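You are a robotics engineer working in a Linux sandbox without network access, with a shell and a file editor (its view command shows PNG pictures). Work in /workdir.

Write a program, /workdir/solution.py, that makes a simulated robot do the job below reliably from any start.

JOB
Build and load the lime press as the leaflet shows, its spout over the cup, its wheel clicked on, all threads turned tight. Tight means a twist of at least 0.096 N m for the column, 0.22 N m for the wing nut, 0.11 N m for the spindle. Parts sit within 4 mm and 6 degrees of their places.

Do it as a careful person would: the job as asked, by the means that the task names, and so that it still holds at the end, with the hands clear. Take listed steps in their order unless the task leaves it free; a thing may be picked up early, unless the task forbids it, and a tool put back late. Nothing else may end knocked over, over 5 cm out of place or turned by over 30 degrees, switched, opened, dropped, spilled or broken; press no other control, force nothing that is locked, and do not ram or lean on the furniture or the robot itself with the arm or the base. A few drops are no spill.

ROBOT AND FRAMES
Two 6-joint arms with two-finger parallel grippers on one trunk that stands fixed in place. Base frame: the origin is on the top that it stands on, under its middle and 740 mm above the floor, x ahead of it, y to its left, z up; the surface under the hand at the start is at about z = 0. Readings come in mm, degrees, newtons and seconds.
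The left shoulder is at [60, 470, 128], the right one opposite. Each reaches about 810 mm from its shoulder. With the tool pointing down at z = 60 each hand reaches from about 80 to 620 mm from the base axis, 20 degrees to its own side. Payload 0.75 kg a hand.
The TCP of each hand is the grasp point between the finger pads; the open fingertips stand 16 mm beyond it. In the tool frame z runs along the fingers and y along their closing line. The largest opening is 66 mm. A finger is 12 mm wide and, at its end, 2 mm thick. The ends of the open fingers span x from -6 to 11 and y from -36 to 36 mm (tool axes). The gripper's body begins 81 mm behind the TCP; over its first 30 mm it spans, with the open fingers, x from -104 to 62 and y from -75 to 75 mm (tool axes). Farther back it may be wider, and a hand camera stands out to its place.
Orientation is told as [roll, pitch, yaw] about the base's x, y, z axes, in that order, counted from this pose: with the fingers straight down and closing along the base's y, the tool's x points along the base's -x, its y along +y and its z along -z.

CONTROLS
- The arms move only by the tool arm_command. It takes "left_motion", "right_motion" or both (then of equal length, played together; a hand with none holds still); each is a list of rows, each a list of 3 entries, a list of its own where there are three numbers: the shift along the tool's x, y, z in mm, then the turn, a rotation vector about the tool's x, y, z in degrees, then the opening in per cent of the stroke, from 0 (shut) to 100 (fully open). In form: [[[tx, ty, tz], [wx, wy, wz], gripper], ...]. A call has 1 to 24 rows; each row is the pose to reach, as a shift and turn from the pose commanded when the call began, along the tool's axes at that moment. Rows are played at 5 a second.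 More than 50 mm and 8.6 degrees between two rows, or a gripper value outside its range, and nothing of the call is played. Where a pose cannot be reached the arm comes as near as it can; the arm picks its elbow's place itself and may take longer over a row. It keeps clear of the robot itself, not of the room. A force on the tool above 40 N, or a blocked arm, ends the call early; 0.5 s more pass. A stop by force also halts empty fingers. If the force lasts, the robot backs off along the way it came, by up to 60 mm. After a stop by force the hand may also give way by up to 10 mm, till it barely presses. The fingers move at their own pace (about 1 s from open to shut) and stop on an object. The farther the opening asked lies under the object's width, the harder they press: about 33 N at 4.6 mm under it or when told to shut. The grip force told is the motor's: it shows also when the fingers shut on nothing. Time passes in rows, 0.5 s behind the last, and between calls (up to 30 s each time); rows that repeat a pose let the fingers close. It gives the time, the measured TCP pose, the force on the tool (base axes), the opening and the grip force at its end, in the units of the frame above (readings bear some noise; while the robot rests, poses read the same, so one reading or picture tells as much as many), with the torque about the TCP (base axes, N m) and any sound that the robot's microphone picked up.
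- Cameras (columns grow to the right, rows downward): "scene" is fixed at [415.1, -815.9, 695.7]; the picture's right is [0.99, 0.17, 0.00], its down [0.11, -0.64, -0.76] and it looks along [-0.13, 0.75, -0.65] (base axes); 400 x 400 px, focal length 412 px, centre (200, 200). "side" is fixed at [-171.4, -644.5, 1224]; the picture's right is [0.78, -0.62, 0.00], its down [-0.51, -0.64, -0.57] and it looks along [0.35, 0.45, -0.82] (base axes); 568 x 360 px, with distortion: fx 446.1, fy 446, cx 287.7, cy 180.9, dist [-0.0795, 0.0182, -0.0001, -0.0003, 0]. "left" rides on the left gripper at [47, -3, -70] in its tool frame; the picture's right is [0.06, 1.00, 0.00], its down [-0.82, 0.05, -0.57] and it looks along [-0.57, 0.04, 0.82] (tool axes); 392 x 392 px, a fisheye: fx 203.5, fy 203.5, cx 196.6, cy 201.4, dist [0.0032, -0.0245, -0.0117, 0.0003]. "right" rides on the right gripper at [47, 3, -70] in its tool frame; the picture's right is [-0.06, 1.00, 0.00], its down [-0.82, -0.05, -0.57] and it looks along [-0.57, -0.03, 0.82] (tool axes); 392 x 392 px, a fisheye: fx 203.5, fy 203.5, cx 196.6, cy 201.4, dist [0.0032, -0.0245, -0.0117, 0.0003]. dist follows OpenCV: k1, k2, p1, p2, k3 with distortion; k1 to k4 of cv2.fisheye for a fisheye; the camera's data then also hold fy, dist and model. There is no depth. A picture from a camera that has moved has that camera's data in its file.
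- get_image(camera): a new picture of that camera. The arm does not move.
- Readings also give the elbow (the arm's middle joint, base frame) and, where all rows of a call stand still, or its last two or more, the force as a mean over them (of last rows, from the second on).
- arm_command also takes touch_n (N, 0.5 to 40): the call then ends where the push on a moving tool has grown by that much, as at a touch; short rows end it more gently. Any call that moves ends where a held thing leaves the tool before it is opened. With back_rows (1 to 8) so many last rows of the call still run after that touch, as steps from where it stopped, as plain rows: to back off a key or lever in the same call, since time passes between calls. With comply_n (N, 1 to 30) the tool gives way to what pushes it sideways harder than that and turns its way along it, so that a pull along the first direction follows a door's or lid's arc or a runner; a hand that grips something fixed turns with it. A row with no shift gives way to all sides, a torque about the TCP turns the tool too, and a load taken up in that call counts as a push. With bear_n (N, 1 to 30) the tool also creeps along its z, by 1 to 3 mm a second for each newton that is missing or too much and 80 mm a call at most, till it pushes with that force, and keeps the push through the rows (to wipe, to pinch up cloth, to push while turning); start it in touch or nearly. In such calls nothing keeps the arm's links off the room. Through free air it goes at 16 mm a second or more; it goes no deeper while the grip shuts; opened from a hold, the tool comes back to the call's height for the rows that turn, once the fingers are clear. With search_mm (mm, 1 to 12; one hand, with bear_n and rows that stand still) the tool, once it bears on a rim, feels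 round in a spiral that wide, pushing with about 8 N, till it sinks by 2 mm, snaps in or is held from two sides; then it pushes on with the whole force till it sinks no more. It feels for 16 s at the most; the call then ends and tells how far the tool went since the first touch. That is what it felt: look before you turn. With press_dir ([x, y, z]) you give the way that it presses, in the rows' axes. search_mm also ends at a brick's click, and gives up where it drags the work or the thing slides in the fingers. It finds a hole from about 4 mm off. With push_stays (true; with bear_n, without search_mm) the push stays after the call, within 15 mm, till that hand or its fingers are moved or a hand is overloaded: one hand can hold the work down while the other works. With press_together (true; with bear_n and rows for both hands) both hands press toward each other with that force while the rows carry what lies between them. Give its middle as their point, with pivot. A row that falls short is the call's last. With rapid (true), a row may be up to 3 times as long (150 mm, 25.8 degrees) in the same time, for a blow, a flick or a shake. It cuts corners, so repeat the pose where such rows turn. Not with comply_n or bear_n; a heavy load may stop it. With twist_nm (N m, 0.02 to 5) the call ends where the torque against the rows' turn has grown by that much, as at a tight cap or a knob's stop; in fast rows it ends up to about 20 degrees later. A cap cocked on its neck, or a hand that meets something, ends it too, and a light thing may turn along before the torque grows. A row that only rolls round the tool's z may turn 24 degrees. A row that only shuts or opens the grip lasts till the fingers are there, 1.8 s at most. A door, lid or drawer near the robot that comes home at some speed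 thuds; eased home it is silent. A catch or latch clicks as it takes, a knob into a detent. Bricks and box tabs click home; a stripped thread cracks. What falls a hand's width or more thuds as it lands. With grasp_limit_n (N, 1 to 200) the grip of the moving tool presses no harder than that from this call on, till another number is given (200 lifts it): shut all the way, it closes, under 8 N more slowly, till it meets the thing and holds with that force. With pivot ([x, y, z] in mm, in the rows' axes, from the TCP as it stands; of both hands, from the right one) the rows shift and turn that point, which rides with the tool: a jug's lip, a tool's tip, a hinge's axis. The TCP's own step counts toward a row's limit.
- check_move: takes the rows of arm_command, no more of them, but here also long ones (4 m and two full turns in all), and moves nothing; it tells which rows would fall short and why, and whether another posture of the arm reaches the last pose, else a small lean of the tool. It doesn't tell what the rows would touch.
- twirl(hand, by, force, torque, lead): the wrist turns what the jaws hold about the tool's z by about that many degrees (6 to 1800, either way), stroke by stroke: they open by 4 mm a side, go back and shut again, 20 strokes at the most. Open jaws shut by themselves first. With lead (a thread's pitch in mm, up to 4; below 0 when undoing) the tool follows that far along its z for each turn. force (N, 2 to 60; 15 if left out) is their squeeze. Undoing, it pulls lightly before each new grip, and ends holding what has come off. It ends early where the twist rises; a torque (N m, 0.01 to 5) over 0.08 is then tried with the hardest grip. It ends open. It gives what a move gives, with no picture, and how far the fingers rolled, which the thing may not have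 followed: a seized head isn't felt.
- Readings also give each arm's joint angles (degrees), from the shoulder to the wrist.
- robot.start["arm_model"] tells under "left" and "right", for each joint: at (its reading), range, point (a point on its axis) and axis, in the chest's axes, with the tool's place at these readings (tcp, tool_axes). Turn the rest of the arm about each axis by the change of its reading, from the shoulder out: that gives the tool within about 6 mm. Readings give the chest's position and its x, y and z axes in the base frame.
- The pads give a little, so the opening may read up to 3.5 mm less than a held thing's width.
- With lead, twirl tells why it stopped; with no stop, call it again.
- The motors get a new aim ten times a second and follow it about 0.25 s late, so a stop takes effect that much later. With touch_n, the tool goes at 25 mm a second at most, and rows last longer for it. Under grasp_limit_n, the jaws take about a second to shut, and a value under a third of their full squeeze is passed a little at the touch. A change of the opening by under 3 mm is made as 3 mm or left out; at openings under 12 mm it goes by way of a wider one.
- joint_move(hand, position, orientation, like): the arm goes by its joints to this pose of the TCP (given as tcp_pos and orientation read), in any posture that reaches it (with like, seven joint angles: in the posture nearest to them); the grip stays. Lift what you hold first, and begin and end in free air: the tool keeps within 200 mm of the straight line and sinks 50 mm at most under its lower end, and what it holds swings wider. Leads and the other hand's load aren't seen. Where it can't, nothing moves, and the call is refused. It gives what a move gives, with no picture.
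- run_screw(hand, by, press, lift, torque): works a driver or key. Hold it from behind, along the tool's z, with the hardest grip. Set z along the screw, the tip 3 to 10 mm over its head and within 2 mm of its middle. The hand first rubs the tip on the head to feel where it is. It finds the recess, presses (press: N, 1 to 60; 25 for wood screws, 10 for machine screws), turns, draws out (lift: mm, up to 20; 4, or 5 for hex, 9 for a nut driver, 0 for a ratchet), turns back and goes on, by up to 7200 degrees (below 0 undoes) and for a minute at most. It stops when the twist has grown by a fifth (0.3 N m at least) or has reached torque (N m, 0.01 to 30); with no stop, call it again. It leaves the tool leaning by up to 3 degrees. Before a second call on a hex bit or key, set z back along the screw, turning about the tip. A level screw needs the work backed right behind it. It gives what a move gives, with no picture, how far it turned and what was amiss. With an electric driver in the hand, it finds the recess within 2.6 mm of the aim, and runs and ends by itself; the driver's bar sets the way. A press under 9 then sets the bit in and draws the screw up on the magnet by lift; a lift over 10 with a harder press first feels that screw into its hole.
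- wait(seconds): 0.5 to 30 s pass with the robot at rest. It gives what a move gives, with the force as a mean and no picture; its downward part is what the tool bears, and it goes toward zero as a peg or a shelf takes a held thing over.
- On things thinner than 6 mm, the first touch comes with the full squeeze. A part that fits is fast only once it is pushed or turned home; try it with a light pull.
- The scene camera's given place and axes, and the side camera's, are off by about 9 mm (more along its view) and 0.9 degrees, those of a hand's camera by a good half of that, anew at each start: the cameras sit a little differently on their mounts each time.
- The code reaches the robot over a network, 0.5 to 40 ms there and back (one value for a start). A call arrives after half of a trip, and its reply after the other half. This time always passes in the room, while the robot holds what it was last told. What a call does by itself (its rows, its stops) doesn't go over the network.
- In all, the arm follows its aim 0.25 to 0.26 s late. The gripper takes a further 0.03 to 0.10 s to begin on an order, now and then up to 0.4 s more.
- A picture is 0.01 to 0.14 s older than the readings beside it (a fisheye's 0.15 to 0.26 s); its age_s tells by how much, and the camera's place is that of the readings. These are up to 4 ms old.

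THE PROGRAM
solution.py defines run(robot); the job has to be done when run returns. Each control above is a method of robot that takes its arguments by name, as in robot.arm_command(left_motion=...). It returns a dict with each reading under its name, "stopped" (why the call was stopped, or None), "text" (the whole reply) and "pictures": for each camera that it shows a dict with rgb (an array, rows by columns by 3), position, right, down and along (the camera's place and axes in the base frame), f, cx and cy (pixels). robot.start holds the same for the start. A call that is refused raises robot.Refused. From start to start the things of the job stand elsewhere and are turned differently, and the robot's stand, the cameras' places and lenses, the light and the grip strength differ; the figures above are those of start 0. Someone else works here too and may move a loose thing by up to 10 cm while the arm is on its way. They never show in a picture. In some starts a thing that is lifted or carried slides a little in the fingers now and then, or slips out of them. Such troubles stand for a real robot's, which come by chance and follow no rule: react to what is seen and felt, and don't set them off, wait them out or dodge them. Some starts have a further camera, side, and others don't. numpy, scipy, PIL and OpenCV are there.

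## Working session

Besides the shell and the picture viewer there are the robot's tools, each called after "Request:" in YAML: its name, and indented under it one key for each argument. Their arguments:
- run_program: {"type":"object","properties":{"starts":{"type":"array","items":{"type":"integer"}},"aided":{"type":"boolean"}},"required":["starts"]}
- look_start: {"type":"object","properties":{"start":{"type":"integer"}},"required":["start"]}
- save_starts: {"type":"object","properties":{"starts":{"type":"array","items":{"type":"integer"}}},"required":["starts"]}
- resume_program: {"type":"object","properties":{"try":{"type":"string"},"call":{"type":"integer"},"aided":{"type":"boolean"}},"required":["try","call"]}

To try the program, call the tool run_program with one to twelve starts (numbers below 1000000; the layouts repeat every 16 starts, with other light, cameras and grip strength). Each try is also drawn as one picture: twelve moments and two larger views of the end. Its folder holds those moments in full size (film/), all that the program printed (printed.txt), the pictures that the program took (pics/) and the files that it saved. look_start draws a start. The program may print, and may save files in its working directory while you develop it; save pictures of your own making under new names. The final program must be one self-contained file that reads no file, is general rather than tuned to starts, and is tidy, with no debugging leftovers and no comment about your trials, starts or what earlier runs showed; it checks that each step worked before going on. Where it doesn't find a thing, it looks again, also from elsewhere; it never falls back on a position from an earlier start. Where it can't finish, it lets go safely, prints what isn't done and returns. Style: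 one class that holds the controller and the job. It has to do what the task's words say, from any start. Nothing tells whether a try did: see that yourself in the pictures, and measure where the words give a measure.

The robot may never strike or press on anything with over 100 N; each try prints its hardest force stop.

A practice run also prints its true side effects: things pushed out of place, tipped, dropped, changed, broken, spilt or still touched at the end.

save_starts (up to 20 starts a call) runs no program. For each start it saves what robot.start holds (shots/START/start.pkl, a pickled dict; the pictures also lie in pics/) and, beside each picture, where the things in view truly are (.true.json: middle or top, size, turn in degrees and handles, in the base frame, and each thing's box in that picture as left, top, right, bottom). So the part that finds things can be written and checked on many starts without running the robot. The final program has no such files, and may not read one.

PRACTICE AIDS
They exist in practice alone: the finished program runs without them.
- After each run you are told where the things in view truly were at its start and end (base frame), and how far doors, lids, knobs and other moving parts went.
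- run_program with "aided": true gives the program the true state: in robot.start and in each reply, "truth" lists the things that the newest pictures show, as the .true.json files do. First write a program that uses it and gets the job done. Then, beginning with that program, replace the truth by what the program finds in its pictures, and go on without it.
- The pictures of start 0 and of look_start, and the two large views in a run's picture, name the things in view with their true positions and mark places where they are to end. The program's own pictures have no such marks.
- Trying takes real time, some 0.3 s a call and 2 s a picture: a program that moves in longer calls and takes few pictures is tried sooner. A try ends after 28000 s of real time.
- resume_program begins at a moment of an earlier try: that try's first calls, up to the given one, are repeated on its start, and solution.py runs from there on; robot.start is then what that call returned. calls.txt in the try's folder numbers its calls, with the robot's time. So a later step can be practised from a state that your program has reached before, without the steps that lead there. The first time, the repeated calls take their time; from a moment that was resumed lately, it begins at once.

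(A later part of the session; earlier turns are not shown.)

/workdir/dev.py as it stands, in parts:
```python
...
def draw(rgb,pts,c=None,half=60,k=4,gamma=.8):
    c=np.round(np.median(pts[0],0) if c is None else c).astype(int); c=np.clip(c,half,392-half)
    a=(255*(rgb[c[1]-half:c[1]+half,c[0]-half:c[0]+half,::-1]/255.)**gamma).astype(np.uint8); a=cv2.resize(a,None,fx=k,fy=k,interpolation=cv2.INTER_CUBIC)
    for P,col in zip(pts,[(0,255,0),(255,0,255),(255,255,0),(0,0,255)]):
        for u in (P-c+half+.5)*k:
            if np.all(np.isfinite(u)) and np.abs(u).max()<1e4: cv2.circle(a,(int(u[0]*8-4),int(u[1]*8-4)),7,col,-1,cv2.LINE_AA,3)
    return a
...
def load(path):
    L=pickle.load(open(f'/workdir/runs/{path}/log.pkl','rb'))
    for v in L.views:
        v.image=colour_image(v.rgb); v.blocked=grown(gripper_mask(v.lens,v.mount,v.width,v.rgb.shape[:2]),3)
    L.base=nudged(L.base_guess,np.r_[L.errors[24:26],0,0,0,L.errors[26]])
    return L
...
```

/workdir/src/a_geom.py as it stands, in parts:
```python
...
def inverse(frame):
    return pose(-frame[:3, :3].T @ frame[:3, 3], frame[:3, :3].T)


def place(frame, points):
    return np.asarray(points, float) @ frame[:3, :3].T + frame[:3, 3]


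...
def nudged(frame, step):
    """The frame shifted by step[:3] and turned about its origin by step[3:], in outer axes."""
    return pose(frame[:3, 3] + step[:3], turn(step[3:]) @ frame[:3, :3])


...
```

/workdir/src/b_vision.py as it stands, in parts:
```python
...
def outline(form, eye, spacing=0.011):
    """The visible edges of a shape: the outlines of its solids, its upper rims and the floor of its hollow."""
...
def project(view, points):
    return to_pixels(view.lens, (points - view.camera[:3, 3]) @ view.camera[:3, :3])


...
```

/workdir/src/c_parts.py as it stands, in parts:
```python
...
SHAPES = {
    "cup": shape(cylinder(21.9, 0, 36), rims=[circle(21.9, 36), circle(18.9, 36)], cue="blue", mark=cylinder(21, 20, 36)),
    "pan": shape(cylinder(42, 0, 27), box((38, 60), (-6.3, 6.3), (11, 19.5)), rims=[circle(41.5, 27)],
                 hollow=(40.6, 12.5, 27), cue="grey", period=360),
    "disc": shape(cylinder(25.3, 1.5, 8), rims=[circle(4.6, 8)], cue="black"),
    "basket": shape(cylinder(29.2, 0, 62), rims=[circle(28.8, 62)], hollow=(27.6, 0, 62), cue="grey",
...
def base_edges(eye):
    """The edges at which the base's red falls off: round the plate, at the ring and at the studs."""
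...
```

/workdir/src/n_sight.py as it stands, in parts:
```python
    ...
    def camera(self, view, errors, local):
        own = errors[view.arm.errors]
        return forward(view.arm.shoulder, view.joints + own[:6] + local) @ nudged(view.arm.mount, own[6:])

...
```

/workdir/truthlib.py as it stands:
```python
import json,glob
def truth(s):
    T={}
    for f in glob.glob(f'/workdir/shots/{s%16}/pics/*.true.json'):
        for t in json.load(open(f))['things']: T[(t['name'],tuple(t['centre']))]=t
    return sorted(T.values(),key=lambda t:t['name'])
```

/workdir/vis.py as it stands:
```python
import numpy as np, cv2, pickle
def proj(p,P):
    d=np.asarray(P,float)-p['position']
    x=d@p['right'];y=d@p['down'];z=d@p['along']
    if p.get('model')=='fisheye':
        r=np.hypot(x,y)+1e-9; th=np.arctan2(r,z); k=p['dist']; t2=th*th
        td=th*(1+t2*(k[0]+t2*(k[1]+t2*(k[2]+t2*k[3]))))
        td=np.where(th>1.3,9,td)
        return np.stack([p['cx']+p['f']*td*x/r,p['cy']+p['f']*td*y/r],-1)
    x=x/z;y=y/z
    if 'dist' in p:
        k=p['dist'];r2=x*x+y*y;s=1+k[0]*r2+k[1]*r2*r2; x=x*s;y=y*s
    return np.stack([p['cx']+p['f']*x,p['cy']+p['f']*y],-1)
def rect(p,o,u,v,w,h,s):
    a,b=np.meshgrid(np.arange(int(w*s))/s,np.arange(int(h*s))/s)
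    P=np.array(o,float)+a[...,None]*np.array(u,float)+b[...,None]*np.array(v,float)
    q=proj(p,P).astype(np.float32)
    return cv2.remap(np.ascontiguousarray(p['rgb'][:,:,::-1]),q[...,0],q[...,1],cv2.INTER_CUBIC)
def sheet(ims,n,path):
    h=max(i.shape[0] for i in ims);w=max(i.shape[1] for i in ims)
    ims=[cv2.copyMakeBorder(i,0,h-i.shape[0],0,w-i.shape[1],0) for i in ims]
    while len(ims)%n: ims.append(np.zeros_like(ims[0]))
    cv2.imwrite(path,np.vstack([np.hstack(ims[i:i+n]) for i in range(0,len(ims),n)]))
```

```bash
cd /workdir && cat src/n_sight.py src/o_stock.py src/p_hand.py src/q_set.py
```

```text
    # ------------------------------------------------------------ looking

    def look(self, arm):
        self.reply = self.robot.wait(seconds=0.5)
        rgb = self.robot.get_image(camera=arm.name)["pictures"][arm.name]["rgb"]
        view = Data(arm=arm, lens=arm.lens, rgb=rgb, image=colour_image(rgb), joints=self.read_joints(arm),
                    width=self.width(arm), local=arm.local)
        if arm.white is not None:
            view.cues = cue_images(rgb, arm.white)
        return self.aligned(view)

    def camera(self, view, errors, local):
        own = errors[view.arm.errors]
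        return forward(view.arm.shoulder, view.joints + own[:6] + local) @ nudged(view.arm.mount, own[6:])

    def aligned(self, view):
        """Brings a view's camera pose and the mask of its own gripper up to date."""
        view.camera = self.camera(view, self.errors, view.local)
        view.mount = nudged(view.arm.mount, self.errors[view.arm.errors][6:])
        view.blocked = grown(gripper_mask(view.lens, view.mount, view.width, view.rgb.shape[:2]), 3)
        return view

    def learn_mount(self, arm, views):
        """Finds how the camera sits on the gripper from the outlines of the fingers."""
        sights = [Data(lens=arm.lens, image=dark_image(view.rgb), blocked=0 * view.blocked,
                       edges=lambda eye, width=view.width: finger_edges(width)) for view in views]
        prior = np.diag(ARM_DOUBT[6:] ** -2)
        result = fit(sights, lambda x: [inverse(nudged(arm.mount, x))] * len(views), prior, (30, 20, 12, 6, 3, 2))
        if result.support > 0.4:
            own = slice(arm.errors.start + 6, arm.errors.stop)
            self.errors[own] = result.x
            self.doubt[own, own] = np.linalg.inv(result.information) + np.diag([0.2, 0.2, 0.5, 0.1, 0.1, 0.1]) ** 2

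    def learn_from_base(self, view, reaches=(6, 4, 2.5), hiding=()):
        """Refines the errors of the arm and the place of the base from the base's edges in a view."""
        blocked = self.aligned(view).blocked.copy()
        for frame, solids in hiding:
            paint(blocked, view.lens, inverse(view.camera) @ frame, solids)
        information = np.eye(33) / POSTURE_DOUBT ** 2
        information[:27, :27] = np.linalg.inv(self.doubt)

        def frames_of(x):
            errors = self.errors + x[:27]
            return [inverse(self.camera(view, errors, x[27:])) @ self.base(errors)]

        sight = Data(lens=view.lens, image=red_image(view.rgb), blocked=grown(blocked, 3), edges=base_edges)
        result = fit([sight], frames_of, information, reaches)
        if result.count < 30 or result.support < 0.45:
            return False
        self.errors = self.errors + result.x[:27]
        self.doubt = np.linalg.inv(result.information)[:27, :27]
        view.local = result.x[27:]
        self.aligned(view)
        for part in self.parts:
            if part.seat is not None:
                part.frame = self.base() @ part.seat
        return True

    def survey(self, arm, shift=0):
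        """Views of the arm's half of the table."""
        views, arm.local = [], np.zeros(6)
        stops = ((48, 440, 8), (46, 290, 0), (14, 290, 0), (20, 440, 5))
        for azimuth, radius, lean in stops:
            self.travel(arm, self.facing(arm, azimuth + shift, radius, 245, lean))
            views.append(self.look(arm))
        return views

    def look_round(self, shift):
        return [view for arm in self.arms.values() for view in self.survey(arm, shift)]

    def viewpoint(self, target, yaw, lean, distance):
        """The tool pose that shows a point at this distance from the camera, clear of the fingers."""
        axes = tool_axes(yaw, lean)
        return pose(target - axes @ ([47, 0, -70] + distance * unit([-0.3, 0, 1])), axes)

    def calibrate(self):
        """Looks the table over, finds the base and learns from it how far the arms' readings are off."""
        left, right = self.arms.values()
        views = []
        for arm in (left, right):
            own = self.survey(arm)
            self.learn_mount(arm, own)
            arm.white = white_of([self.aligned(view) for view in own])
            for view in own:
                view.cues = cue_images(view.rgb, arm.white)
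            views += own
        patch = find_patch(views, "red", PLATE_TOP, 4)
        if patch is None:
            raise Trouble("the base is not to be seen")
        self.base_guess = pose(patch[:3, 3], turn(Z * wrap(heading(patch[:3, 1]), 180)))
        for arm in (right, left):
            for roll, lean, distance in ((0, 12, 300), (55, 10, 280), (0, 30, 300)):
                views.append(self.view_base(arm, roll, lean, distance, 225))
            self.park(arm)
        for view in views[:8]:
            self.learn_from_base(view, (10, 6, 4, 2.5))
        return [self.aligned(view) for view in views]

    def view_base(self, arm, roll, lean, distance, lowest):
        middle = place(self.base(), [0, 0, PLATE_TOP])
        azimuth = heading(middle - arm.shoulder)
        goal = self.viewpoint(middle, azimuth - arm.side * roll, lean, distance)
        goal = moved(goal, Z * max(0.0, lowest - goal[2, 3]))
        while reach_to_spare(arm.shoulder, goal) < 5 and norm((goal[:3, 3] - arm.shoulder)[:2]) > 350:
            goal = moved(goal, turn(Z * azimuth) @ X * -10)
        self.travel(arm, goal)
        view = self.look(arm)
        self.learn_from_base(view, (22, 14, 8, 5, 3, 2.5))
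        return view

    # ------------------------------------------------------------ finding the parts

    def take_stock(self, views):
        """Notes where the boards and all parts lie."""
        for kind, form, closing in (("board", BOARD, 4), ("tray", TRAY, 11)):
            patch = find_patch(views, form.cue, 10, closing, self.is_free)
            if patch is not None:
                guesses = [patch @ pose(rotation=turn(Z * yaw)) for yaw in (0, 90, 180, 270)]
                fits = [fit_part(form, guess, best_views(form, guess, views, 4), (10, 10, 0.3, 0.1, 0.1, 4),
                                 (12, 8, 4, 2.5), 0.25) for guess in guesses]
                self.boards[kind] = Data(frame=max(fits, key=lambda result: result.support).frame, shape=form)
        for kind in STOCK:
            part = Data(kind=kind, shape=SHAPES[kind], frame=None, seat=None, misses=[])
            self.parts.append(part)
            self.spot(part, views)

    def is_free(self, point, part=None):
        """Whether a loose part may lie here: not under the leaflet, within the press or within another part."""
        x, y, _ = place(inverse(self.base()), point)
        others = [(other.frame, other.shape.solids) for other in self.parts if other is not part and other.frame is not None]
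        return (not (x > 186 and abs(y) < 212) and distance_to(others + [(self.base(), BASE.solids)], point[None]) > 3
                and all(norm(point[:2] - arm.shoulder[:2]) > 95 for arm in self.arms.values())
                and not (part and any(norm(point - miss) < 15 for miss in part.misses)))

    def spot(self, part, views):
        """Takes the likeliest free place that the views show for a part."""
        form = part.shape
        known = self.obstacles([part] + [board for kind, board in self.boards.items() if kind == "tray" or form.cue != "steel"])
        found = sightings(form, views, (0, form.lies) if form.lies else (0,), lambda point: self.is_free(point, part), known)
        frames = [entry.frame for entry in found]
        if part.kind == "column" and "tray" in self.boards:
            stands = [pose(point) for point in place(self.boards["tray"].frame, COLUMN_PLACES)]
            frames = [frame for frame in stands if self.is_free(place(frame, form.middle), part)] + frames
        part.frame = frames[0] if frames else None
        part.found = found
        return part.frame is not None

    # ------------------------------------------------------------ taking and carrying

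    def room_at(self, arm, goal, obstacles, carried):
        """The room round the hand at a pose, or less than none where the arm cannot take that pose."""
        if reach_to_spare(arm.shoulder, goal) < 2:
            return -1.0
        return self.clearance(arm, joints_for(arm.shoulder, goal), obstacles, carried)

    def look_at(self, arm, part, earlier=()):
        """Takes a close view of a part, from a direction unlike those of the earlier views."""
        target = place(part.frame, part.shape.middle)
        marks = place(part.frame, surface_points(part.shape.solids)[::3])
        azimuth, now = heading(target - arm.shoulder), self.joints(arm)
        obstacles, others, fingers = self.obstacles(), self.obstacles([part]), self.carried_points(arm)
        options = []
        for roll, lean, distance in itertools.product(range(-90, 91, 15), (-15, 0, 15, 30, 45), (0, 35, 80, 150)):
            goal = self.viewpoint(target, azimuth + roll, lean, 135 + part.shape.height / 2 + distance)
            eye = place(goal, arm.mount[:3, 3])
            alike = sum(max(0.0, 50 - angle(eye - target, view.camera[:3, 3] - target)) for view in earlier)
            effort = 0.1 * np.abs(joints_for(arm.shoulder, goal) - now).max()
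            options.append((0.3 * distance + 0.3 * abs(lean - 15) + 0.05 * abs(roll) + alike + effort, eye, goal))
        ranked = []
        for cost, eye, goal in sorted(options, key=lambda option: option[0]):
            if len(ranked) > 2 and cost > ranked[2][0]:
                break
            if self.room_at(arm, goal, obstacles, fingers) > 18:
                ranked.append((cost + 100 * (1 - clear_sight(marks, eye, others).mean()), goal))
                ranked.sort(key=lambda option: option[0])
        for _, goal in ranked[:3]:
            if self.travel(arm, goal):
                return self.look(arm)
        raise Trouble(f"the {arm.name} hand gets no view of the {part.kind}")

    def locate(self, arm, part):
        """Measures a loose part in two close views; where it is not there, looks for it nearby, then all over."""
        for attempt in range(6):
            if part.frame is not None:
                views = [self.look_at(arm, part)]
                views.append(self.look_at(arm, part, views))
                if self.measure(part, views):
                    return views
                part.misses.append(place(part.frame, part.shape.middle))
                nearby = self.spot(part, views) and self.measure(part, views)
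                if nearby:
                    part.misses = []
                    continue
            part.frame = None
            part.misses = part.misses[-1:] if attempt % 2 else part.misses
            self.spot(part, self.look_round(10 * (attempt % 3) - 10))
            arm = self.nearest_arm(part)
        raise Trouble(f"the {part.kind} is not to be found")

    def nearest_arm(self, part):
        if part.frame is None:
            return self.arms["right"]
        return min(self.arms.values(), key=lambda arm: norm(arm.shoulder - part.frame[:3, 3]))

    def measure(self, part, views):
        """Takes the pose of a part from close views, if they show it near where it is thought to be."""
        result = rest_near(part.shape, part.frame, views, self.obstacles([part]))
        colour = colour_match(part.shape, result.frame, views)
        DEBUG and print("  measure", part.kind, place(result.frame, part.shape.middle), result.frame[:3, 2].round(2).tolist(), "support %.2f colour %.2f" % (result.support, colour))
        if result.support < 0.35 or not self.is_free(place(result.frame, part.shape.middle), part):
            return False
        part.frame = result.frame
        return True

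    def strain(self, arm, tool, opening, obstacles, floors=()):
        """What speaks against a pose of the hand: little room, little reach or a twisted wrist."""
        spare = reach_to_spare(arm.shoulder, tool)
        if spare < 2:
            return np.inf
        q = joints_for(arm.shoulder, tool)
        fingers = distance_to(obstacles, place(tool, finger_points(opening)))
        hand = self.clearance(arm, q, obstacles + list(floors), np.zeros((0, 3))) if fingers > 0.8 else 0
        if hand < 5:
            return np.inf
        return (3 * max(0.0, 6 - fingers) + max(0.0, 20 - hand) + 0.5 * max(0.0, 20 - spare) + 0.04 * abs(q[5])
                + 0.06 * abs(q[3]))

    def floors(self):
        """The table and the flat tops of the boards, and apart from them all that stands on the boards."""
        flat = [(np.eye(4), [TABLE])] + [(board.frame, board.shape.solids[:1]) for board in self.boards.values()]
        return flat, [(board.frame, board.shape.solids[1:]) for board in self.boards.values()]

    def off_floor(self, tool, grip, floors):
        """The tool pose drawn back just so far that the fingertips clear the floor, or None if that is too far."""
        tips = np.vstack([finger_points(width) for width in (grip.opening, grip.width)])
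        for back in (0, 0.8, 1.6, 2.4):
            drawn = tool @ pose(-Z * back)
            if distance_to(floors, place(drawn, tips)) > 0.6:
                return drawn, back
        return None, np.inf

    def plan(self, part, goals, lift, arms=None):
        """The best hand and grip to take a part from where it lies to one of the goals."""
        floors, fixtures = self.floors()
        obstacles = self.obstacles([part, *self.boards.values()]) + fixtures
        plans = []
        for arm in arms or self.arms.values():
            ends = {}
            for grip in GRIPS[part.kind]:
                tool = part.frame @ grip.tool
                if tool[2, 2] > -0.55 or abs(tool[2, 1]) > 0.42 or reach_to_spare(arm.shoulder, tool) < 2:
                    continue
                tool, back = self.off_floor(tool, grip, floors)
                if tool is None or min(reach_to_spare(arm.shoulder, each) for each in self.way_out(tool, grip)) < 0:
                    continue
                key = (grip.lean, grip.width) if len(goals) > 2 else id(grip)
                if key not in ends:
                    ends[key] = min(self.end_strain(arm, goal @ grip.tool, grip, lift, obstacles) for goal in goals)
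                cost = ends[key] + 4 * back + 0.25 * abs(grip.lean) + 40 * abs(tool[2, 1]) * (abs(grip.lean) > 47)
                if cost < np.inf:
                    cost += self.strain(arm, tool, grip.opening, obstacles, floors)
                    plans.append(Data(arm=arm, grip=grip, hold=inverse(tool) @ part.frame, cost=cost))
        return sorted((plan for plan in plans if plan.cost < np.inf), key=lambda plan: plan.cost)

    def way_out(self, tool, grip):
        """The poses in front of a grip and above it."""
        return tool @ pose(-Z * (22 + PAD[2] - place(inverse(grip.tool), grip.point)[2])), moved(tool, Z * 14)

    def end_strain(self, arm, tool, grip, lift, obstacles):
        if min(reach_to_spare(arm.shoulder, each) for each in (moved(tool, Z * lift), tool @ pose(-Z * 20))) < 1:
            return np.inf
        return self.strain(arm, moved(tool, Z * 2), grip.width + 4, obstacles)

    def settle(self, arm, goal, tolerance=0.8, pace=4.0):
        """Brings the tool to a pose and corrects what the joints' friction leaves over."""
        for _ in range(4):
            self.slide(arm, goal, pace)
            error = difference(self.tool(arm), goal)
            if norm(error[:2]) < tolerance and abs(error[2]) < 1.8 * tolerance:
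                break

    def pick(self, part, goals, lift):
        """Takes up a part in such a way that it can be set down at one of the goals."""
        arm = self.nearest_arm(part)
        views = self.locate(arm, part)
        plans = self.plan(part, goals, lift)
        if not plans:
            raise Trouble(f"no hand can take the {part.kind} to its place")
        plan = plans[0]
        DEBUG and print("  plan", part.kind, plan.arm.name, "lean", plan.grip.lean, "w", plan.grip.width, "cost %.0f" % plan.cost, len(plans))
        if plan.arm is not arm:
            arm, views = plan.arm, self.locate(plan.arm, part)
        self.travel(arm, self.way_out(part.frame @ inverse(plan.hold), plan.grip)[0])
        views.append(self.look(arm))
        result = fit_part(part.shape, part.frame, views, (2, 2, 2, 1, 1, 2), (4, 2.5, 2), hiding=self.obstacles([part]))
        last = fit_part(part.shape, result.frame, views[-1:], (1, 1, 1, 0.5, 0.5, 1), (2.5, 2), hiding=self.obstacles([part]))
        DEBUG and print("  last look %.2f %.2f" % (result.support, last.support), difference(result.frame, part.frame), difference(last.frame, result.frame))
        if last.support < 0.25:
            raise Trouble(f"the {part.kind} has been moved")
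        part.frame = last.frame
        goal = part.frame @ inverse(plan.hold)
        arm.opening = plan.grip.opening
        self.slide(arm, goal @ pose(-Z * (norm(self.tool(arm)[:3, 3] - goal[:3, 3]) - 16)), 8)
        self.slide(arm, goal @ pose(-Z * 5), 8)
        self.settle(arm, goal, 1.0)
        before = self.tool(arm)
        self.grip(arm, 0, grasp_limit_n=plan.grip.squeeze)
        DEBUG and print("  grasp", difference(before, goal), "w", self.width(arm), "f", self.reply[arm.name + "_grip_force"], self.reply[arm.name + "_ft_force"])
        if not -4 < self.width(arm) - plan.grip.width < 3:
            self.let_go(arm, plan.grip.opening)
            raise Trouble(f"the {part.kind} is not in the fingers")
        offset = difference(inverse(before) @ part.frame, plan.hold)
        arm.load, arm.grip, part.seat = part, plan.grip, None
        arm.hold = nudged(swung(plan.hold, place(plan.hold, plan.grip.point), Y * offset[4]), np.zeros(6))
        arm.hold = moved(arm.hold, (place(inverse(before) @ part.frame, plan.grip.point) - place(arm.hold, plan.grip.point)) * [1, 0, 1])
        self.slide(arm, moved(self.tool(arm), Z * 14), 10)
        return arm

    def let_go(self, arm, opening, back=25):
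        """Opens the fingers and draws them back."""
        if arm.load:
            arm.load.frame = self.tool(arm) @ arm.hold
        arm.load = arm.hold = None
        self.grip(arm, opening, grasp_limit_n=200)
        self.slide(arm, self.tool(arm) @ pose(-Z * back), 12)

    def check_hold(self, arm, view):
        """Sees that the load is still in the fingers, and how it lies there."""
        part, tool = arm.load, self.tool(arm)
        if self.width(arm) < arm.grip.width - 4.5:
            part.frame = arm.load = arm.hold = None
            raise Trouble(f"the {part.kind} has slipped out of the fingers")
        axes = np.kron(np.eye(2), tool[:3, :3])
        lever = np.eye(6)
        lever[:3, 3:] = np.cross(np.eye(3), arm.hold[:3, :3] @ (part.shape.middle - arm.grip.point)).T * np.pi / 180
        doubt = axes @ lever @ np.diag([1.5, 0.5, 2, 0.7, 2, 0.7]) ** 2 @ lever.T @ axes.T
        result = fit_part(part.shape, tool @ arm.hold, [view], doubt, (8, 5, 3, 2))
        DEBUG and print("  hold %.2f" % result.support, result.count, difference(inverse(tool) @ result.frame, arm.hold))
        if result.support > 0.4:
            arm.hold = inverse(tool) @ result.frame
        return result.support

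    # ------------------------------------------------------------ setting parts in their places

    def sight_base(self, view):
        """Takes up where the base stands now; the hands may have nudged it."""
        self.doubt[24:, 24:] += np.diag([0.8, 0.8, 0.3]) ** 2
        hiding = [(part.frame, part.shape.solids) for part in self.parts if part.frame is not None and part is not view.arm.load]
        if view.arm.load:
            hiding.append((self.tool(view.arm) @ view.arm.hold, view.arm.load.shape.solids))
        before = self.base()
        seen = self.learn_from_base(view, (8, 5, 3, 2.5), hiding)
        DEBUG and print("  base", seen, difference(self.base(), before)[[0, 1, 5]])
        return seen

    def turned_goals(self, part, seat):
        period = 15 if part.kind == "nut" else part.shape.period or 15
        return [self.base() @ seat @ pose(rotation=turn(Z * yaw)) for yaw in range(0, 360, period)]

    def height(self, arm, goal):
        """How far the load is above a goal."""
        return place(self.tool(arm) @ arm.hold, arm.grip.point * [1, 1, 0])[2] - goal[2, 3]

    def hold_at(self, arm, goal, height, shift=np.zeros(3)):
        return moved(goal, shift + Z * height) @ inverse(arm.hold)

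    def hover(self, arm, seat, lift):
        """Brings the load over its seat and takes a look at both; gives the seat turned as the hand likes it."""
        part, obstacles = arm.load, self.obstacles([arm.load])
        goal = min(self.turned_goals(part, seat), key=lambda goal: self.end_strain(arm, goal @ inverse(arm.hold), arm.grip, lift, obstacles))
        seat = inverse(self.base()) @ goal
        self.travel(arm, self.hold_at(arm, goal, lift), pace=36)
        view = self.look(arm)
        self.sight_base(view)
        self.check_hold(arm, view)
        return seat

    def press_to(self, arm, goal, height, shift=np.zeros(3)):
        """Lowers the load towards a height; gives the height that it gets to."""
        start = self.height(arm, goal)
        heights = list(np.linspace(start, height, int(abs(start - height) / 3) + 2)[1:]) + [height]
        self.run_joints(arm, [joints_for(arm.shoulder, self.hold_at(arm, goal, h, shift)) for h in heights], contact=True)
        return self.height(arm, goal)

    def feed(self, arm, goal, entry, step):
        """Pokes the load at its seat, in widening rings, until it sinks past the entry; gives the shift that fits."""
        rings = [ring * step * turn(Z * (at + 30 * ring)) @ X for ring in (1, 2) for at in range(0, 360, 60 // ring)]
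        for shift in [np.zeros(3)] + rings:
            self.slide(arm, self.hold_at(arm, goal, entry + 7, shift), 5)
            self.settle(arm, self.hold_at(arm, goal, entry + 3, shift), max(0.6, step / 2.5))
            error = (self.tool(arm) @ arm.hold)[:3, 3] - goal[:3, 3]
            reached = self.press_to(arm, goal, max(entry - 6, -2.5), shift)
            if entry - 2 < reached < entry + 2 and self.reply[arm.name + "_ft_force"][2] < 6:
                reached = self.press_to(arm, goal, max(entry - 9, -4.5), shift)
            DEBUG and print("  poke", shift[:2], "at", error, "reached %.1f of entry %.1f" % (reached, entry), self.reply[arm.name + "_ft_force"])
            if reached < entry - 2:
                return shift
            if self.width(arm) < arm.grip.width - 4.5:
                break
        raise Trouble(f"the {arm.load.kind} does not go into its place")

    def set_in(self, part, seat, entry, step, release=0.0):
        """Fetches a part and lowers it onto its seat, which it enters at a height of entry."""
        arm = self.pick(part, self.turned_goals(part, seat), entry + 12)
        seat = self.hover(arm, seat, entry + 12)
        goal = self.base() @ seat
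        if release > entry - 6 and release > 0:
            shift = np.zeros(3)
            self.settle(arm, self.hold_at(arm, goal, entry + 3))
            self.settle(arm, self.hold_at(arm, goal, release))
        else:
            shift = self.feed(arm, goal, entry, step)
            if self.height(arm, goal) > release + 1:
                self.press_to(arm, goal, release - 2 * (release == 0), shift)
        DEBUG and print("  down to %.1f" % self.height(arm, goal), self.reply[arm.name + "_ft_force"])
        self.let_go(arm, min(arm.grip.opening, arm.grip.width + 9))
        part.seat, part.frame = seat, goal
        return arm

    def inspect(self, arm, part):
        """Measures where a part has come to rest in the press."""
        self.grip(arm, OPEN)
        views = [self.look(arm)]
        views.append(self.look_at(arm, part, views))
        for view in views:
            self.sight_base(view)
        views = [self.aligned(view) for view in views]
        result = refit(part.shape, [part.frame], views, (4.5, 4.5, 6), 3, self.obstacles([part]))
        DEBUG and print("  inspect", part.kind, "%.2f" % result.support, difference(result.frame, part.frame), (inverse(self.base()) @ result.frame)[:3, 3])
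        return result
```

```bash
cd /workdir && cat src/x_dbg.py ex.py dev.py off.py
```

```text
import pickle,time,traceback,base64,zlib,sys
np.set_printoptions(precision=1,suppress=True,linewidth=200)
LOG=[]; TRUTH={}; STATES={}; STATE=None
class Spy:
    def __init__(s,robot):
        s.r=robot; s.start=robot.start; s.n=0; s.note(robot.start); s.last=robot.start
    def note(s,r):
        if r.get('truth'):
            T=r['truth']; T=T['things'] if isinstance(T,dict) else T
            for n in {t['name'] for t in T}:
                new=[t for t in T if t['name']==n]
                if len(new)>=len(TRUTH.get(n,[])): TRUTH[n]=new
                else: TRUTH[n]=new+sorted(TRUTH[n],key=lambda o:-min(norm(np.subtract(o['centre'],t['centre'])) for t in new))[:len(TRUTH[n])-len(new)]
    def __getattr__(s,k):
        f=getattr(s.r,k)
        def g(**a):
            r=f(**a); s.n+=1; s.note(r); s.last=r
            if r.get('stopped') or 'out of reach' in r.get('text','') or 'sound' in r.get('text',''): print('  [%d %.0fs]'%(s.n,r.get('time',0)),' / '.join(l for l in r['text'].split('\n') if l and not l.startswith(('left_','right_','chest','time')))[:260])
            return r
        return g
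_look=LimePress.look
def look(c,arm,tag=None):
    v=_look(c,arm); v.tag=tag or sys._getframe(1).f_code.co_name; v.n=c.robot.n; v.t=c.reply['time']; v.truth=c.robot.last.get('truth'); v.hold=None if arm.hold is None else arm.hold.copy(); v.load=arm.load and arm.load.kind
    v.errors=c.errors.copy(); v.parts=[(p.kind,None if p.frame is None else p.frame.copy()) for p in c.parts]; LOG.append(v); return v
LimePress.look=look
def slim(v):
    d=dict(vars(v)); d['arm']=Data(**{k:x for k,x in vars(v.arm).items() if k not in('load',)})
    for k in ('image','blocked','cues'): d.pop(k,0)
    return Data(**d)
def mark(c,name=''):
    d={k:x for k,x in vars(c).items() if k not in('robot','reply')}
    STATES[c.robot.n]=zlib.compress(pickle.dumps(d)); print('== mark',c.robot.n,'t=%.0f'%c.reply['time'],name)
def save(c):
    pickle.dump(Data(views=[slim(v) for v in LOG],errors=c.errors,doubt=c.doubt,base_guess=c.base_guess,parts=[(p.kind,p.frame) for p in c.parts]),open('log.pkl','wb'))
    pickle.dump(STATES,open('states.pkl','wb'))
def say(c): print(' / '.join(l for l in c.reply['text'].split('\n') if l and not l.startswith(('left_','right_','chest','time'))))
def tr(name): return [(t['centre'],t['yaw'],t['tilt']) for n in TRUTH if name in n for t in TRUTH[n]]
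def run(robot):
    if STATE:
        c=LimePress.__new__(LimePress); c.robot=Spy(robot); c.robot.n=STATE[0]; c.reply=robot.start; vars(c).update(pickle.loads(zlib.decompress(base64.b64decode(STATE[1]))))
        for p in c.parts: p.shape=SHAPES.get(p.kind,p.shape)
        if 'right_tcp_pos' not in c.reply: c.reply=robot.wait(seconds=0.5)
    else: c=LimePress(Spy(robot))
    try: experiment(c)
    except Exception: traceback.print_exc(file=sys.stdout)
    finally: save(c)
def rel(name):
    b=TRUTH['red press base'][0]; R=turn(Z*(b['yaw']+90)).T
    return [((R@(np.array(t['centre'])-[*b['centre'][:2],0])).round(1).tolist(),t['yaw'],t['tilt']) for n in TRUTH if name in n for t in TRUTH[n]]
def P(c,kind,i=0): return [p for p in c.parts if p.kind==kind][i]
def experiment(c):
    views=c.calibrate(); c.take_stock(views)
    for arm in c.arms.values():
        for roll,lean,d in ((0,25,170),(50,5,170),(-50,5,170)): c.view_base(arm,roll,lean,d,120)
    mark(c)
    p=P(c,'cup'); arm=c.set_in(p,pose([RING_AT,0,PLATE_TOP]),5,2); c.inspect(arm,p); print(rel('cup'),tr('base')); mark(c)
    p=P(c,'pan'); arm=c.set_in(p,pose([PRESS_AT,0,49],turn(Z*180)),11,2); c.inspect(arm,p); print(rel('pan'),tr('base')); mark(c)
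import pickle,glob,sys,time
for f in sorted(glob.glob('/workdir/src/[a-l]_*.py')): exec(compile(open(f).read(),f,'exec'))
from vis import sheet
np.set_printoptions(precision=2,suppress=True,linewidth=200)
SH={'left':np.array([60.,470,128]),'right':np.array([60.,-470,128])}
def rd(d,h):
    r,p,y=d[h+'_orientation']; return pose(d[h+'_tcp_pos'],turn(Z*y)@turn(Y*p)@turn(X*r)@DOWN)
def lens_of(p): return Data(f=p['f'],centre=np.array([p['cx'],p['cy']]),dist=p['dist'])
def cam_of(p):
    u,_,v=np.linalg.svd(np.array([p['right'],p['down'],p['along']]).T); return pose(p['position'],u@v)
def hand_of(p,d): return min(HANDS,key=lambda h:norm(p['position']-np.array(d[h+'_tcp_pos'])))
def draw(rgb,pts,c=None,half=60,k=4,gamma=.8):
    c=np.round(np.median(pts[0],0) if c is None else c).astype(int); c=np.clip(c,half,392-half)
    a=(255*(rgb[c[1]-half:c[1]+half,c[0]-half:c[0]+half,::-1]/255.)**gamma).astype(np.uint8); a=cv2.resize(a,None,fx=k,fy=k,interpolation=cv2.INTER_CUBIC)
    for P,col in zip(pts,[(0,255,0),(255,0,255),(255,255,0),(0,0,255)]):
        for u in (P-c+half+.5)*k:
            if np.all(np.isfinite(u)) and np.abs(u).max()<1e4: cv2.circle(a,(int(u[0]*8-4),int(u[1]*8-4)),7,col,-1,cv2.LINE_AA,3)
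    return a
from truthlib import truth
def load(path):
    L=pickle.load(open(f'/workdir/runs/{path}/log.pkl','rb'))
    for v in L.views:
        v.image=colour_image(v.rgb); v.blocked=grown(gripper_mask(v.lens,v.mount,v.width,v.rgb.shape[:2]),3)
    L.base=nudged(L.base_guess,np.r_[L.errors[24:26],0,0,0,L.errors[26]])
    return L
def up(v,g=.8): return np.ascontiguousarray((255*(v.rgb[::-1,::-1,::-1]/255.)**g).astype(np.uint8))
from dev import *
for f in sorted(glob.glob('/workdir/src/[m-w]_*.py'))[:1]: exec(compile(''.join(open(g).read() for g in sorted(glob.glob('/workdir/src/[m-w]_*.py'))),'cls','exec'))
KIND={'slice':'lime'}
def kind_of(t): k=t['name'].split()[-1]; return KIND.get(k,k)
def ctl(L,n=14):
    c=LimePress.__new__(LimePress); c.arms={v.arm.name:v.arm for v in L.views}; c.errors=L.errors; c.doubt=L.doubt; c.base_guess=L.base_guess; c.boards={}; c.parts=[]
    for h in HANDS:
        V=[v for v in L.views if v.arm.name==h]; w=white_of(V[:4])
        for v in V: v.cues=cue_images(v.rgb,w)
    return c
```

Request:
run_program:
  starts: [0]
  aided: true

```text
start 0: the program ran to its end; ended at 325 s after 256 calls; force stops 0; side effects: none; picture: runs/019_start0/film.png
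truly, at the start (base frame, mm): red press base middle [306.0, -30.0, 30.0], turned -90.0 degrees; blue juice cup middle [201.0, 385.0, 18.0], turned -132.0 degrees; juice pan middle [424.0, 347.0, 21.0], turned -123.0 degrees; black drain disc middle [278.0, 328.0, 14.0], turned -166.0 degrees; steel basket middle [445.0, 132.0, 41.0], turned 180.0 degrees; lime slice middle [122.0, 271.0, 6.0], turned -13.0 degrees; lime slice middle [226.0, 148.0, 16.0], turned 130.0 degrees; wooden plunger middle [313.0, 165.0, 38.0], turned -90.0 degrees; red crossbar middle [349.0, -286.0, 31.0], turned -89.0 degrees; washer middle [282.0, -199.0, 22.0], turned -89.0 degrees; washer middle [222.0, -200.0, 22.0], turned -89.0 degrees; column middle [418.0, -201.0, 94.0], turned -89.0 degrees; wing nut middle [387.0, -327.0, 18.0], turned 55.0 degrees; column middle [418.0, -260.0, 94.0], turned -89.0 degrees; wing nut middle [192.0, -387.0, 18.0], turned -53.0 degrees; spindle middle [544.0, -387.0, 12.0], turned -58.0 degrees
truly, at the end (base frame, mm): red press base middle [306.0, -30.0, 30.0], turned -90.0 degrees; blue juice cup middle [261.0, -29.0, 36.0], turned -163.0 degrees; juice pan middle [319.0, -29.0, 66.0], turned -91.0 degrees; black drain disc middle [278.0, 328.0, 14.0], turned -166.0 degrees; steel basket middle [445.0, 132.0, 41.0], turned 180.0 degrees; lime slice middle [122.0, 271.0, 6.0], turned -13.0 degrees; lime slice middle [226.0, 148.0, 16.0], turned 130.0 degrees; wooden plunger middle [313.0, 165.0, 38.0], turned -90.0 degrees; red crossbar middle [349.0, -286.0, 31.0], turned -89.0 degrees; washer middle [282.0, -199.0, 22.0], turned -89.0 degrees; washer middle [222.0, -200.0, 22.0], turned -89.0 degrees; column middle [418.0, -201.0,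 94.0], turned -89.0 degrees; wing nut middle [387.0, -327.0, 18.0], turned 55.0 degrees; column middle [418.0, -260.0, 94.0], turned -89.0 degrees; wing nut middle [192.0, -387.0, 18.0], turned -53.0 degrees; spindle middle [544.0, -387.0, 12.0], turned -58.0 degrees
== mark 64 t=86 
  measure cup [203.1 387.4  18.9] [0.0, -0.02, 1.0] support 0.75 colour 0.83
  plan cup left lean 0 w 43.8 cost 1 163
  last look 0.78 0.84 [ 0.1 -0.1 -0.  -0.4 -0.1  0.1] [-0.1  0.   0.1 -0.2  0.1 -0. ]
  grasp [ 0.1  0.4 -1.5 -0.1  0.1  0. ] w 42.4 f 8.1 [1.0, -0.4, 2.2]
  base True [ 0.1 -0.3  0. ]
  hold 0.79 213 [-0.7  0.2  0.3  0.1 -0.5  0. ]
  poke [0. 0.] at [-0.   0.4  7. ] reached -1.5 of entry 5.0 [0.2, -1.8, 0.1]
  down to -1.5 [0.2, -1.8, 0.1]
  base True [ 0.1 -0.4  0. ]
  base True [0.3 0.1 0. ]
  inspect cup 0.85 [ 0.2  1.6 -1.6  0.2  0.1 -0.6] [-45.1   1.6  19.7]
[([-45.0, 1.0, 36.0], -163.0, 0)] [([306.0, -30.0, 30.0], -90.0, 0)]
== mark 94 t=127 
  measure pan [435.  351.1  27.7] [0.03, 0.07, 1.0] support 0.31 colour 0.75
  measure pan [445.1 327.6   3.6] [0.04, -0.01, 1.0] support 0.23 colour 0.69
  measure pan [596.5 617.8  31.6] [-0.07, 0.05, 1.0] support 0.08 colour 0.56
  measure pan [631.7 607.4  22.2] [0.07, -0.05, 1.0] support 0.11 colour 0.66
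  measure pan [437.2 350.2  25.8] [-0.07, 0.15, 0.99] support 0.31 colour 0.72
  measure pan [432.3 362.9   8.7] [0.12, -0.06, 0.99] support 0.18 colour 0.73
  [190 242s] right hand out of reach, approached as far as the arm can: row 12 (row 12: the arm would meet the robot's body; short by 4.0 mm and 0.0 degrees) / right joints allow a turn about the tool's z of: [0.0, -20.0]
  measure pan [36.4  0.6 11. ] [0.02, -0.06, 1.0] support 0.16 colour 0.34
  measure pan [ 27.7 -55.8  17.8] [0.01, 0.13, 0.99] support 0.12 colour 0.26
  measure pan [433.7 347.3  21. ] [0.11, 0.25, 0.96] support 0.60 colour 0.78
  plan pan left lean 0 w 1.6 cost 5 85
  last look 0.57 0.56 [ 0.1  0.3 -0.5  0.2 -0.   0.2] [-0.4 -0.3 -0.7 -0.4  0.1  0.6]
  grasp [ 0.7 -0.4 -0.2  0.1 -0.2 -0.1] w 2.3 f 33.0 [1.6, 0.3, 4.8]
  base True [-0.2  0.2  0.1]
  hold 0.54 236 [-1.6 -0.4 -0.6  0.2 -4.7  1.1]
  poke [0. 0.] at [-2.5  2.6 13.6] reached 4.3 of entry 11.0 [4.8, -9.5, -0.8]
  down to 4.3 [3.9, -5.4, -1.6]
  base True [-0.1  0.2  0.1]
  base True [-0.2  0.1 -0. ]
  inspect pan 0.64 [ 0.9  1.2  3.  -1.3 -1.2 -1. ] [23.6  1.2 52. ]
[([13.0, 1.0, 66.0], -91.0, 0)] [([306.0, -30.0, 30.0], -90.0, 0)]
== mark 256 t=325
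```

```bash
cd /workdir && ls runs/019_start0 runs/019_start0/film | head -40; tail -5 runs/019_start0/calls.txt
```

```text
runs/019_start0:
calls.txt
film
film.png
log.pkl
pics
printed.txt
solution.py
states.pkl

runs/019_start0/film:
00_0s.png
01_17s.png
02_35s.png
03_71s.png
04_92s.png
05_112s.png
06_134s.png
07_159s.png
08_188s.png
09_242s.png
10_284s.png
11_325s.png
252 321.6 s wait
253 321.6 s get_image
254 323.9 s arm_command
255 324.9 s wait
256 324.9 s get_image
```

View /workdir/runs/019_start0/film.png

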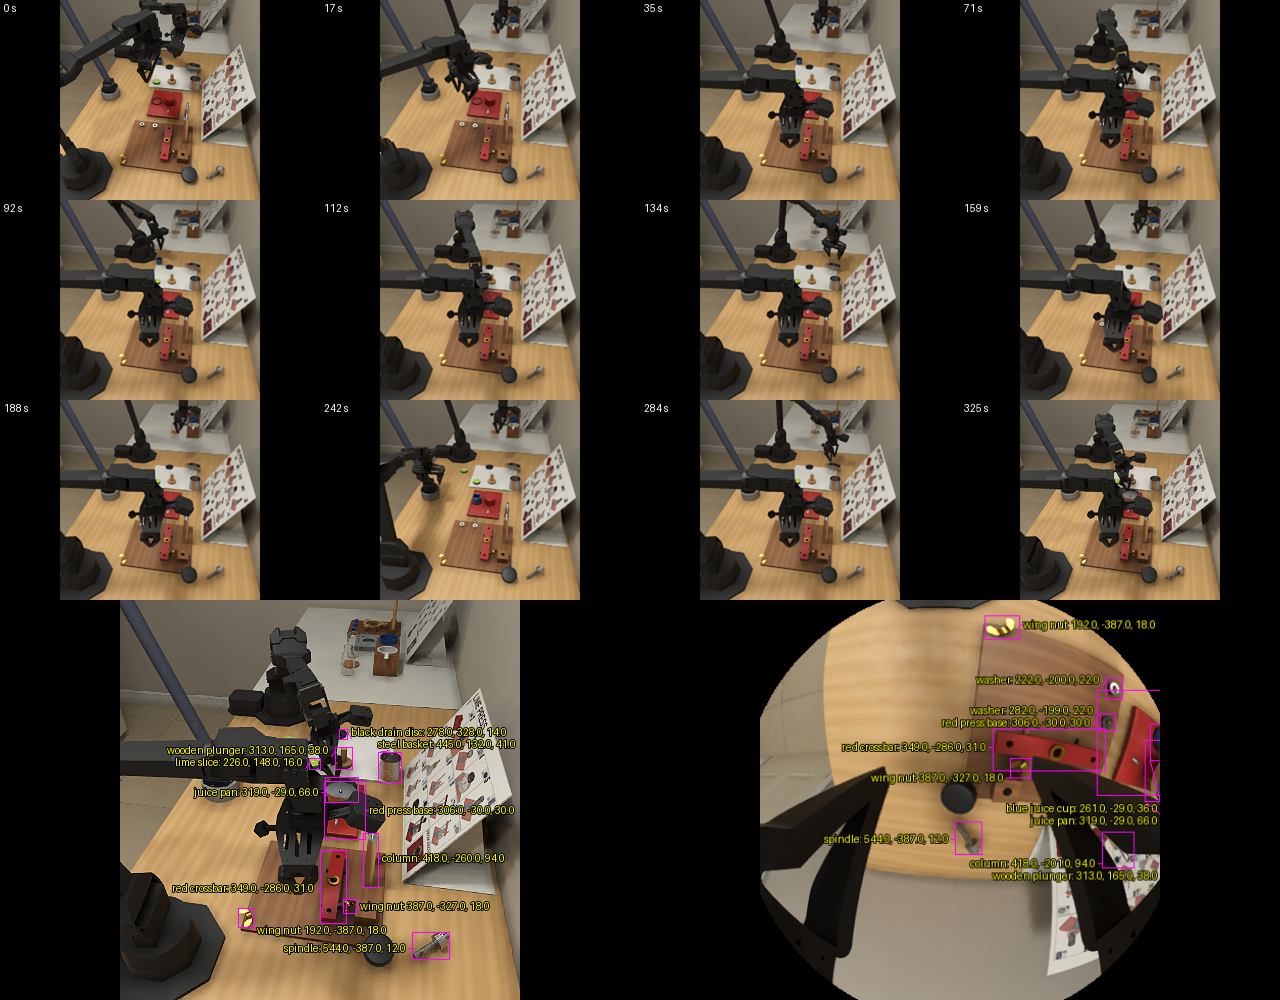

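```bash
cd /workdir
cat > show.py <<'E'
from dev import *
def overlay(L,v,kinds=None,half=100,k=2,centre=None,frames=()):
    base=nudged(L.base_guess,np.r_[v.errors[24:26],0,0,0,v.errors[26]]); eye=v.camera[:3,3]
    tool=v.camera@inverse(v.mount); A=[];B=[]
    for kind,f in list(v.parts)+list(frames):
        if f is not None and kind!=v.load and (kinds is None or kind in kinds): A.append(project(v,place(f,outline(SHAPES[kind],place(inverse(f),eye),0.02)[:,0])))
    if v.load: f=tool@v.hold; B.append(project(v,place(f,outline(SHAPES[v.load],place(inverse(f),eye),0.02)[:,0])))
    C=project(v,place(base,base_edges(place(inverse(base),eye))[::2,0]))
    pts=[np.vstack(A or [[[-99,-99]]]),np.vstack(B or [[[-99,-99]]]),C]
    return draw(v.rgb,pts,np.array(centre or (196,170)),half,k)
if __name__=='__main__':
    L=load(sys.argv[1]); a=[x for x in sys.argv[2:] if '=' not in x]; o=dict(x.split('=') for x in sys.argv[2:] if '=' in x)
    if not a: print(' | '.join('%d %s %s %s n%d'%(i,v.arm.name[0],v.tag,v.load or '',v.n) for i,v in enumerate(L.views) if v.tag not in('survey','view_base'))); sys.exit()
    half=int(o.get('half',100)); k=int(o.get('k',2))
    ims=[overlay(L,L.views[int(i)],o['kinds'].split(',') if 'kinds' in o else None,half,k,eval(o.get('c','None'))) for i in a]
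    n=int(o.get('cols',3)); ims+=[0*ims[0]]*(-len(ims)%n if len(ims)>n else 0)
    cv2.imwrite('v/s.png',np.vstack([np.hstack(ims[i:i+n]) for i in range(0,len(ims),n)]))
E
python3 show.py 019_start0; cat dims.py | head -70
```

```text
20 l look_at  n68 | 21 l look_at  n71 | 22 l pick  n74 | 23 l hover cup n82 | 24 l inspect  n91 | 25 l look_at  n94 | 26 l look_at  n97 | 27 l look_at  n100 | 36 l look_at  n129 | 37 l look_at  n132 | 46 l look_at  n161 | 47 l look_at  n164 | 56 r look_at  n193 | 57 r look_at  n196 | 66 l look_at  n226 | 67 l look_at  n229 | 68 l pick  n232 | 69 l hover pan n240 | 70 l inspect  n253 | 71 l look_at  n256
from dev import *
from scipy.optimize import least_squares
from scipy.spatial import cKDTree
def cone(r0,z0,r1,z1,c=(0,0)): return solid(circle(r0,z0,c),circle(r1,z1,c))
def wing(P,t,s): return solid([[s*x,y,z] for x,z in P for y in(-t,t)])
M={
'cup':(lambda a:shape(cone(a[2],0,a[0],36),rims=[circle(a[0],36),circle(a[1],36)]),[22,19.5,22]),
'pan':(lambda a:shape(cylinder(a[0],0,27),box((38,a[3]),(-a[4],a[4]),(a[5],a[6])),rims=[circle(a[0]-.3,27)],hollow=(a[1],a[2],27)) ,[42,40,13,60,6,11,20]),
'disc':(lambda a:shape(cylinder(a[0],0,a[1]),rims=[circle(a[2],a[1])]),[25.5,8,4.5]),
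'basket':(lambda a:shape(cylinder(a[0],0,62),rims=[circle(a[0]-.4,62)],hollow=(a[1],0,62)),[29.5,27.5]),
'lime':(lambda a:shape(cylinder(a[0],0,a[1]),rims=[circle(a[2],a[1])]),[23,12,20.5]),
'plunger':(lambda a:shape(cylinder(a[0],0,a[1]),cylinder(a[2],a[1],a[3]),rims=[circle(a[2],a[3])]),[25.5,8,8,56]),
'column':(lambda a:shape(cylinder(a[0],0,a[1]),cylinder(a[2],a[1],a[3]),rims=[circle(a[0],a[1])]),[9.5,137,4,167]),
'crossbar':(lambda a:shape(box((-a[0],a[0]),(-a[1],a[1]),(0,a[2])),cylinder(a[3],a[2],a[4]),rims=[circle(a[5],a[4]),circle(a[6],a[2],(a[7],0)),circle(a[6],a[2],(-a[7],0))]),[88,15,12,12,18,6.5,4.7,70]),
'washer':(lambda a:shape(cylinder(a[0],0,3),rims=[circle(a[1],3)]),[11,5]),
'nut':(lambda a:shape(cylinder(a[0],0,a[1]),*[wing(np.reshape(a[3:],(-1,2)),a[2],s) for s in(1,-1)]),[8,10,1.7, 7,2, 14,4, 19.5,11, 19,18, 15,21, 10,17, 7,9]),
'spindle':(lambda a:shape(cylinder(a[0],0,a[1]),cylinder(a[2],a[1],a[3]),cylinder(a[4],a[3],a[5])),[6,50,14,66,5,78]),
'wheel':(lambda a:shape(solid(circle(a[0],0),circle(a[0],a[1]-a[2]),circle(a[0]-a[2],a[1]))),[28,20,2]),
'block':(lambda a:shape(box((-a[0],a[0]),(-a[0],a[0]),(0,a[1])),rims=[circle(a[2],a[1]),np.array([[-1,-1,0],[1,-1,0],[1,1,0],[-1,1,0]])*a[0]+Z*a[1]]),[19,30,6.5]),
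'stud':(lambda a:shape(cylinder(a[0],0,a[1])),[4,16]),
'ped':(lambda a:shape(solid(circle(a[0],0),circle(a[0],a[1]-1.5),circle(a[0]-1.5,a[1])),rims=[circle(a[0]-.7,a[1]-.7)]),[30,39]),
}
def go(s,k,guess=None,j=0,n=5,doubt=(3,3,2,2,2,8),show=True,reaches=(8,5,3),fixz=False):
    L=CACHE.setdefault(s,None) or load(f'009_start{s}'); CACHE[s]=L
    V=[v for v in L.views if v.tag and v.tag[0]==k][5*j:][:n]; mk,a=M[k]; a=np.array(a,float); a0=a.copy(); p=np.array(V[0].tag[1]); form=mk(a)
    G=guess(p,form,L) if guess else pose(p-form.middle)
    r=fit_part(form,G,V,doubt,reaches); F=r.frame; nu=np.c_[r.x[6:].reshape(-1,2),np.zeros(len(V))].ravel()
    def cam(v,n,F): return pose(Z*n[2]*5,turn([n[0],n[1],0]))@inverse(v.camera)@F
    x=np.r_[a,np.zeros(6),nu]; na=len(a)
    for reach in (3,2,1.5):
        H=[]; form=mk(x[:na]); Fx=nudged(F,x[na:na+6])
        for v,n in zip(V,x[na+6:].reshape(-1,3)):
            C=cam(v,n,Fx); f,nr,w,_=edge_hits(v.lens,v.image,v.blocked,place(C,outline(form,inverse(C)[:3,3],.008)),reach); H.append((f[w>.1],nr[w>.1],w[w>.1]))
        def res(x):
            form=mk(x[:na]); Fx=nudged(F,x[na:na+6]); R=[]
            for v,n,(f,nr,w) in zip(V,x[na+6:].reshape(-1,3),H):
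                C=cam(v,n,Fx); px=to_pixels(v.lens,place(C,outline(form,inverse(C)[:3,3],.003))); t=unit(px[:,1]-px[:,0]); N=t[:,::-1]*[1,-1]; N*=np.where(((px[:,2]-px[:,0])*N).sum(1)>0,-1,1)[:,None]
                i=cKDTree(np.c_[px[:,0],N*3]).query(np.c_[f,nr*3])[1]; g=((px[i,0]-f)*N[i]).sum(1); R.append(np.sqrt(w)*g/np.sqrt(1+(g/.7)**2)/.7)
            return np.r_[np.hstack(R),(x[:na]-a0)/3,x[na+6:]/.1,x[na:na+6]/[5,5,.05 if fixz else 5,*doubt[3:5],10]]
        for it in range(4):
            r0=res(x); J=np.array([res(x+e*.1)-res(x-e*.1) for e in np.eye(len(x))]).T*5; x=x-np.linalg.lstsq(J,r0,rcond=None)[0]
    sd=np.sqrt(np.diag(np.linalg.inv(J.T@J))); form=mk(x[:na]); Fx=nudged(F,x[na:na+6]); ims=[]; sup=fit_part(form,Fx,V,doubt,(2,2)).support
    print(s,k,'dims',x[:na],'sd',sd[:na].round(1),'| origin',Fx[:3,3].round(1),'mid-truth',(place(Fx,form.middle)-p).round(1),'tilt %.1f yaw %.0f sup %.2f'%(angle(Fx[:3,2],Z),heading(Fx[:3,0]),sup))
    for v,n in list(zip(V,x[na+6:].reshape(-1,3)))[:3]:
        C=cam(v,n,Fx); u=to_pixels(v.lens,place(C,outline(form,inverse(C)[:3,3],.015)[:,0])); h=int(np.clip(np.ptp(u,axis=0).max()/2+8,25,110)); IMS.append(cv2.resize(draw(v.rgb,[u],(u.min(0)+u.max(0))/2,h,max(1,round(110/h))),(220,220),interpolation=cv2.INTER_AREA))
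    return Fx,L
CACHE={}; IMS=[]
def lying(yaw,tilt=90,roll=0): return lambda p,f,L:pose(p-turn(Z*yaw)@turn(Y*tilt)@turn(Z*(90+roll))@f.middle,turn(Z*yaw)@turn(Y*tilt)@turn(Z*(90+roll)))
def yawed(yaw,d=(0,0,0)): return lambda p,f,L:pose(p-f.middle+d,turn(Z*yaw))
```

```bash
cd /workdir && python3 show.py 019_start0 23 25 26 69 70 71 half=110 k=2 kinds=cup,pan
```

```text
(no output)
```

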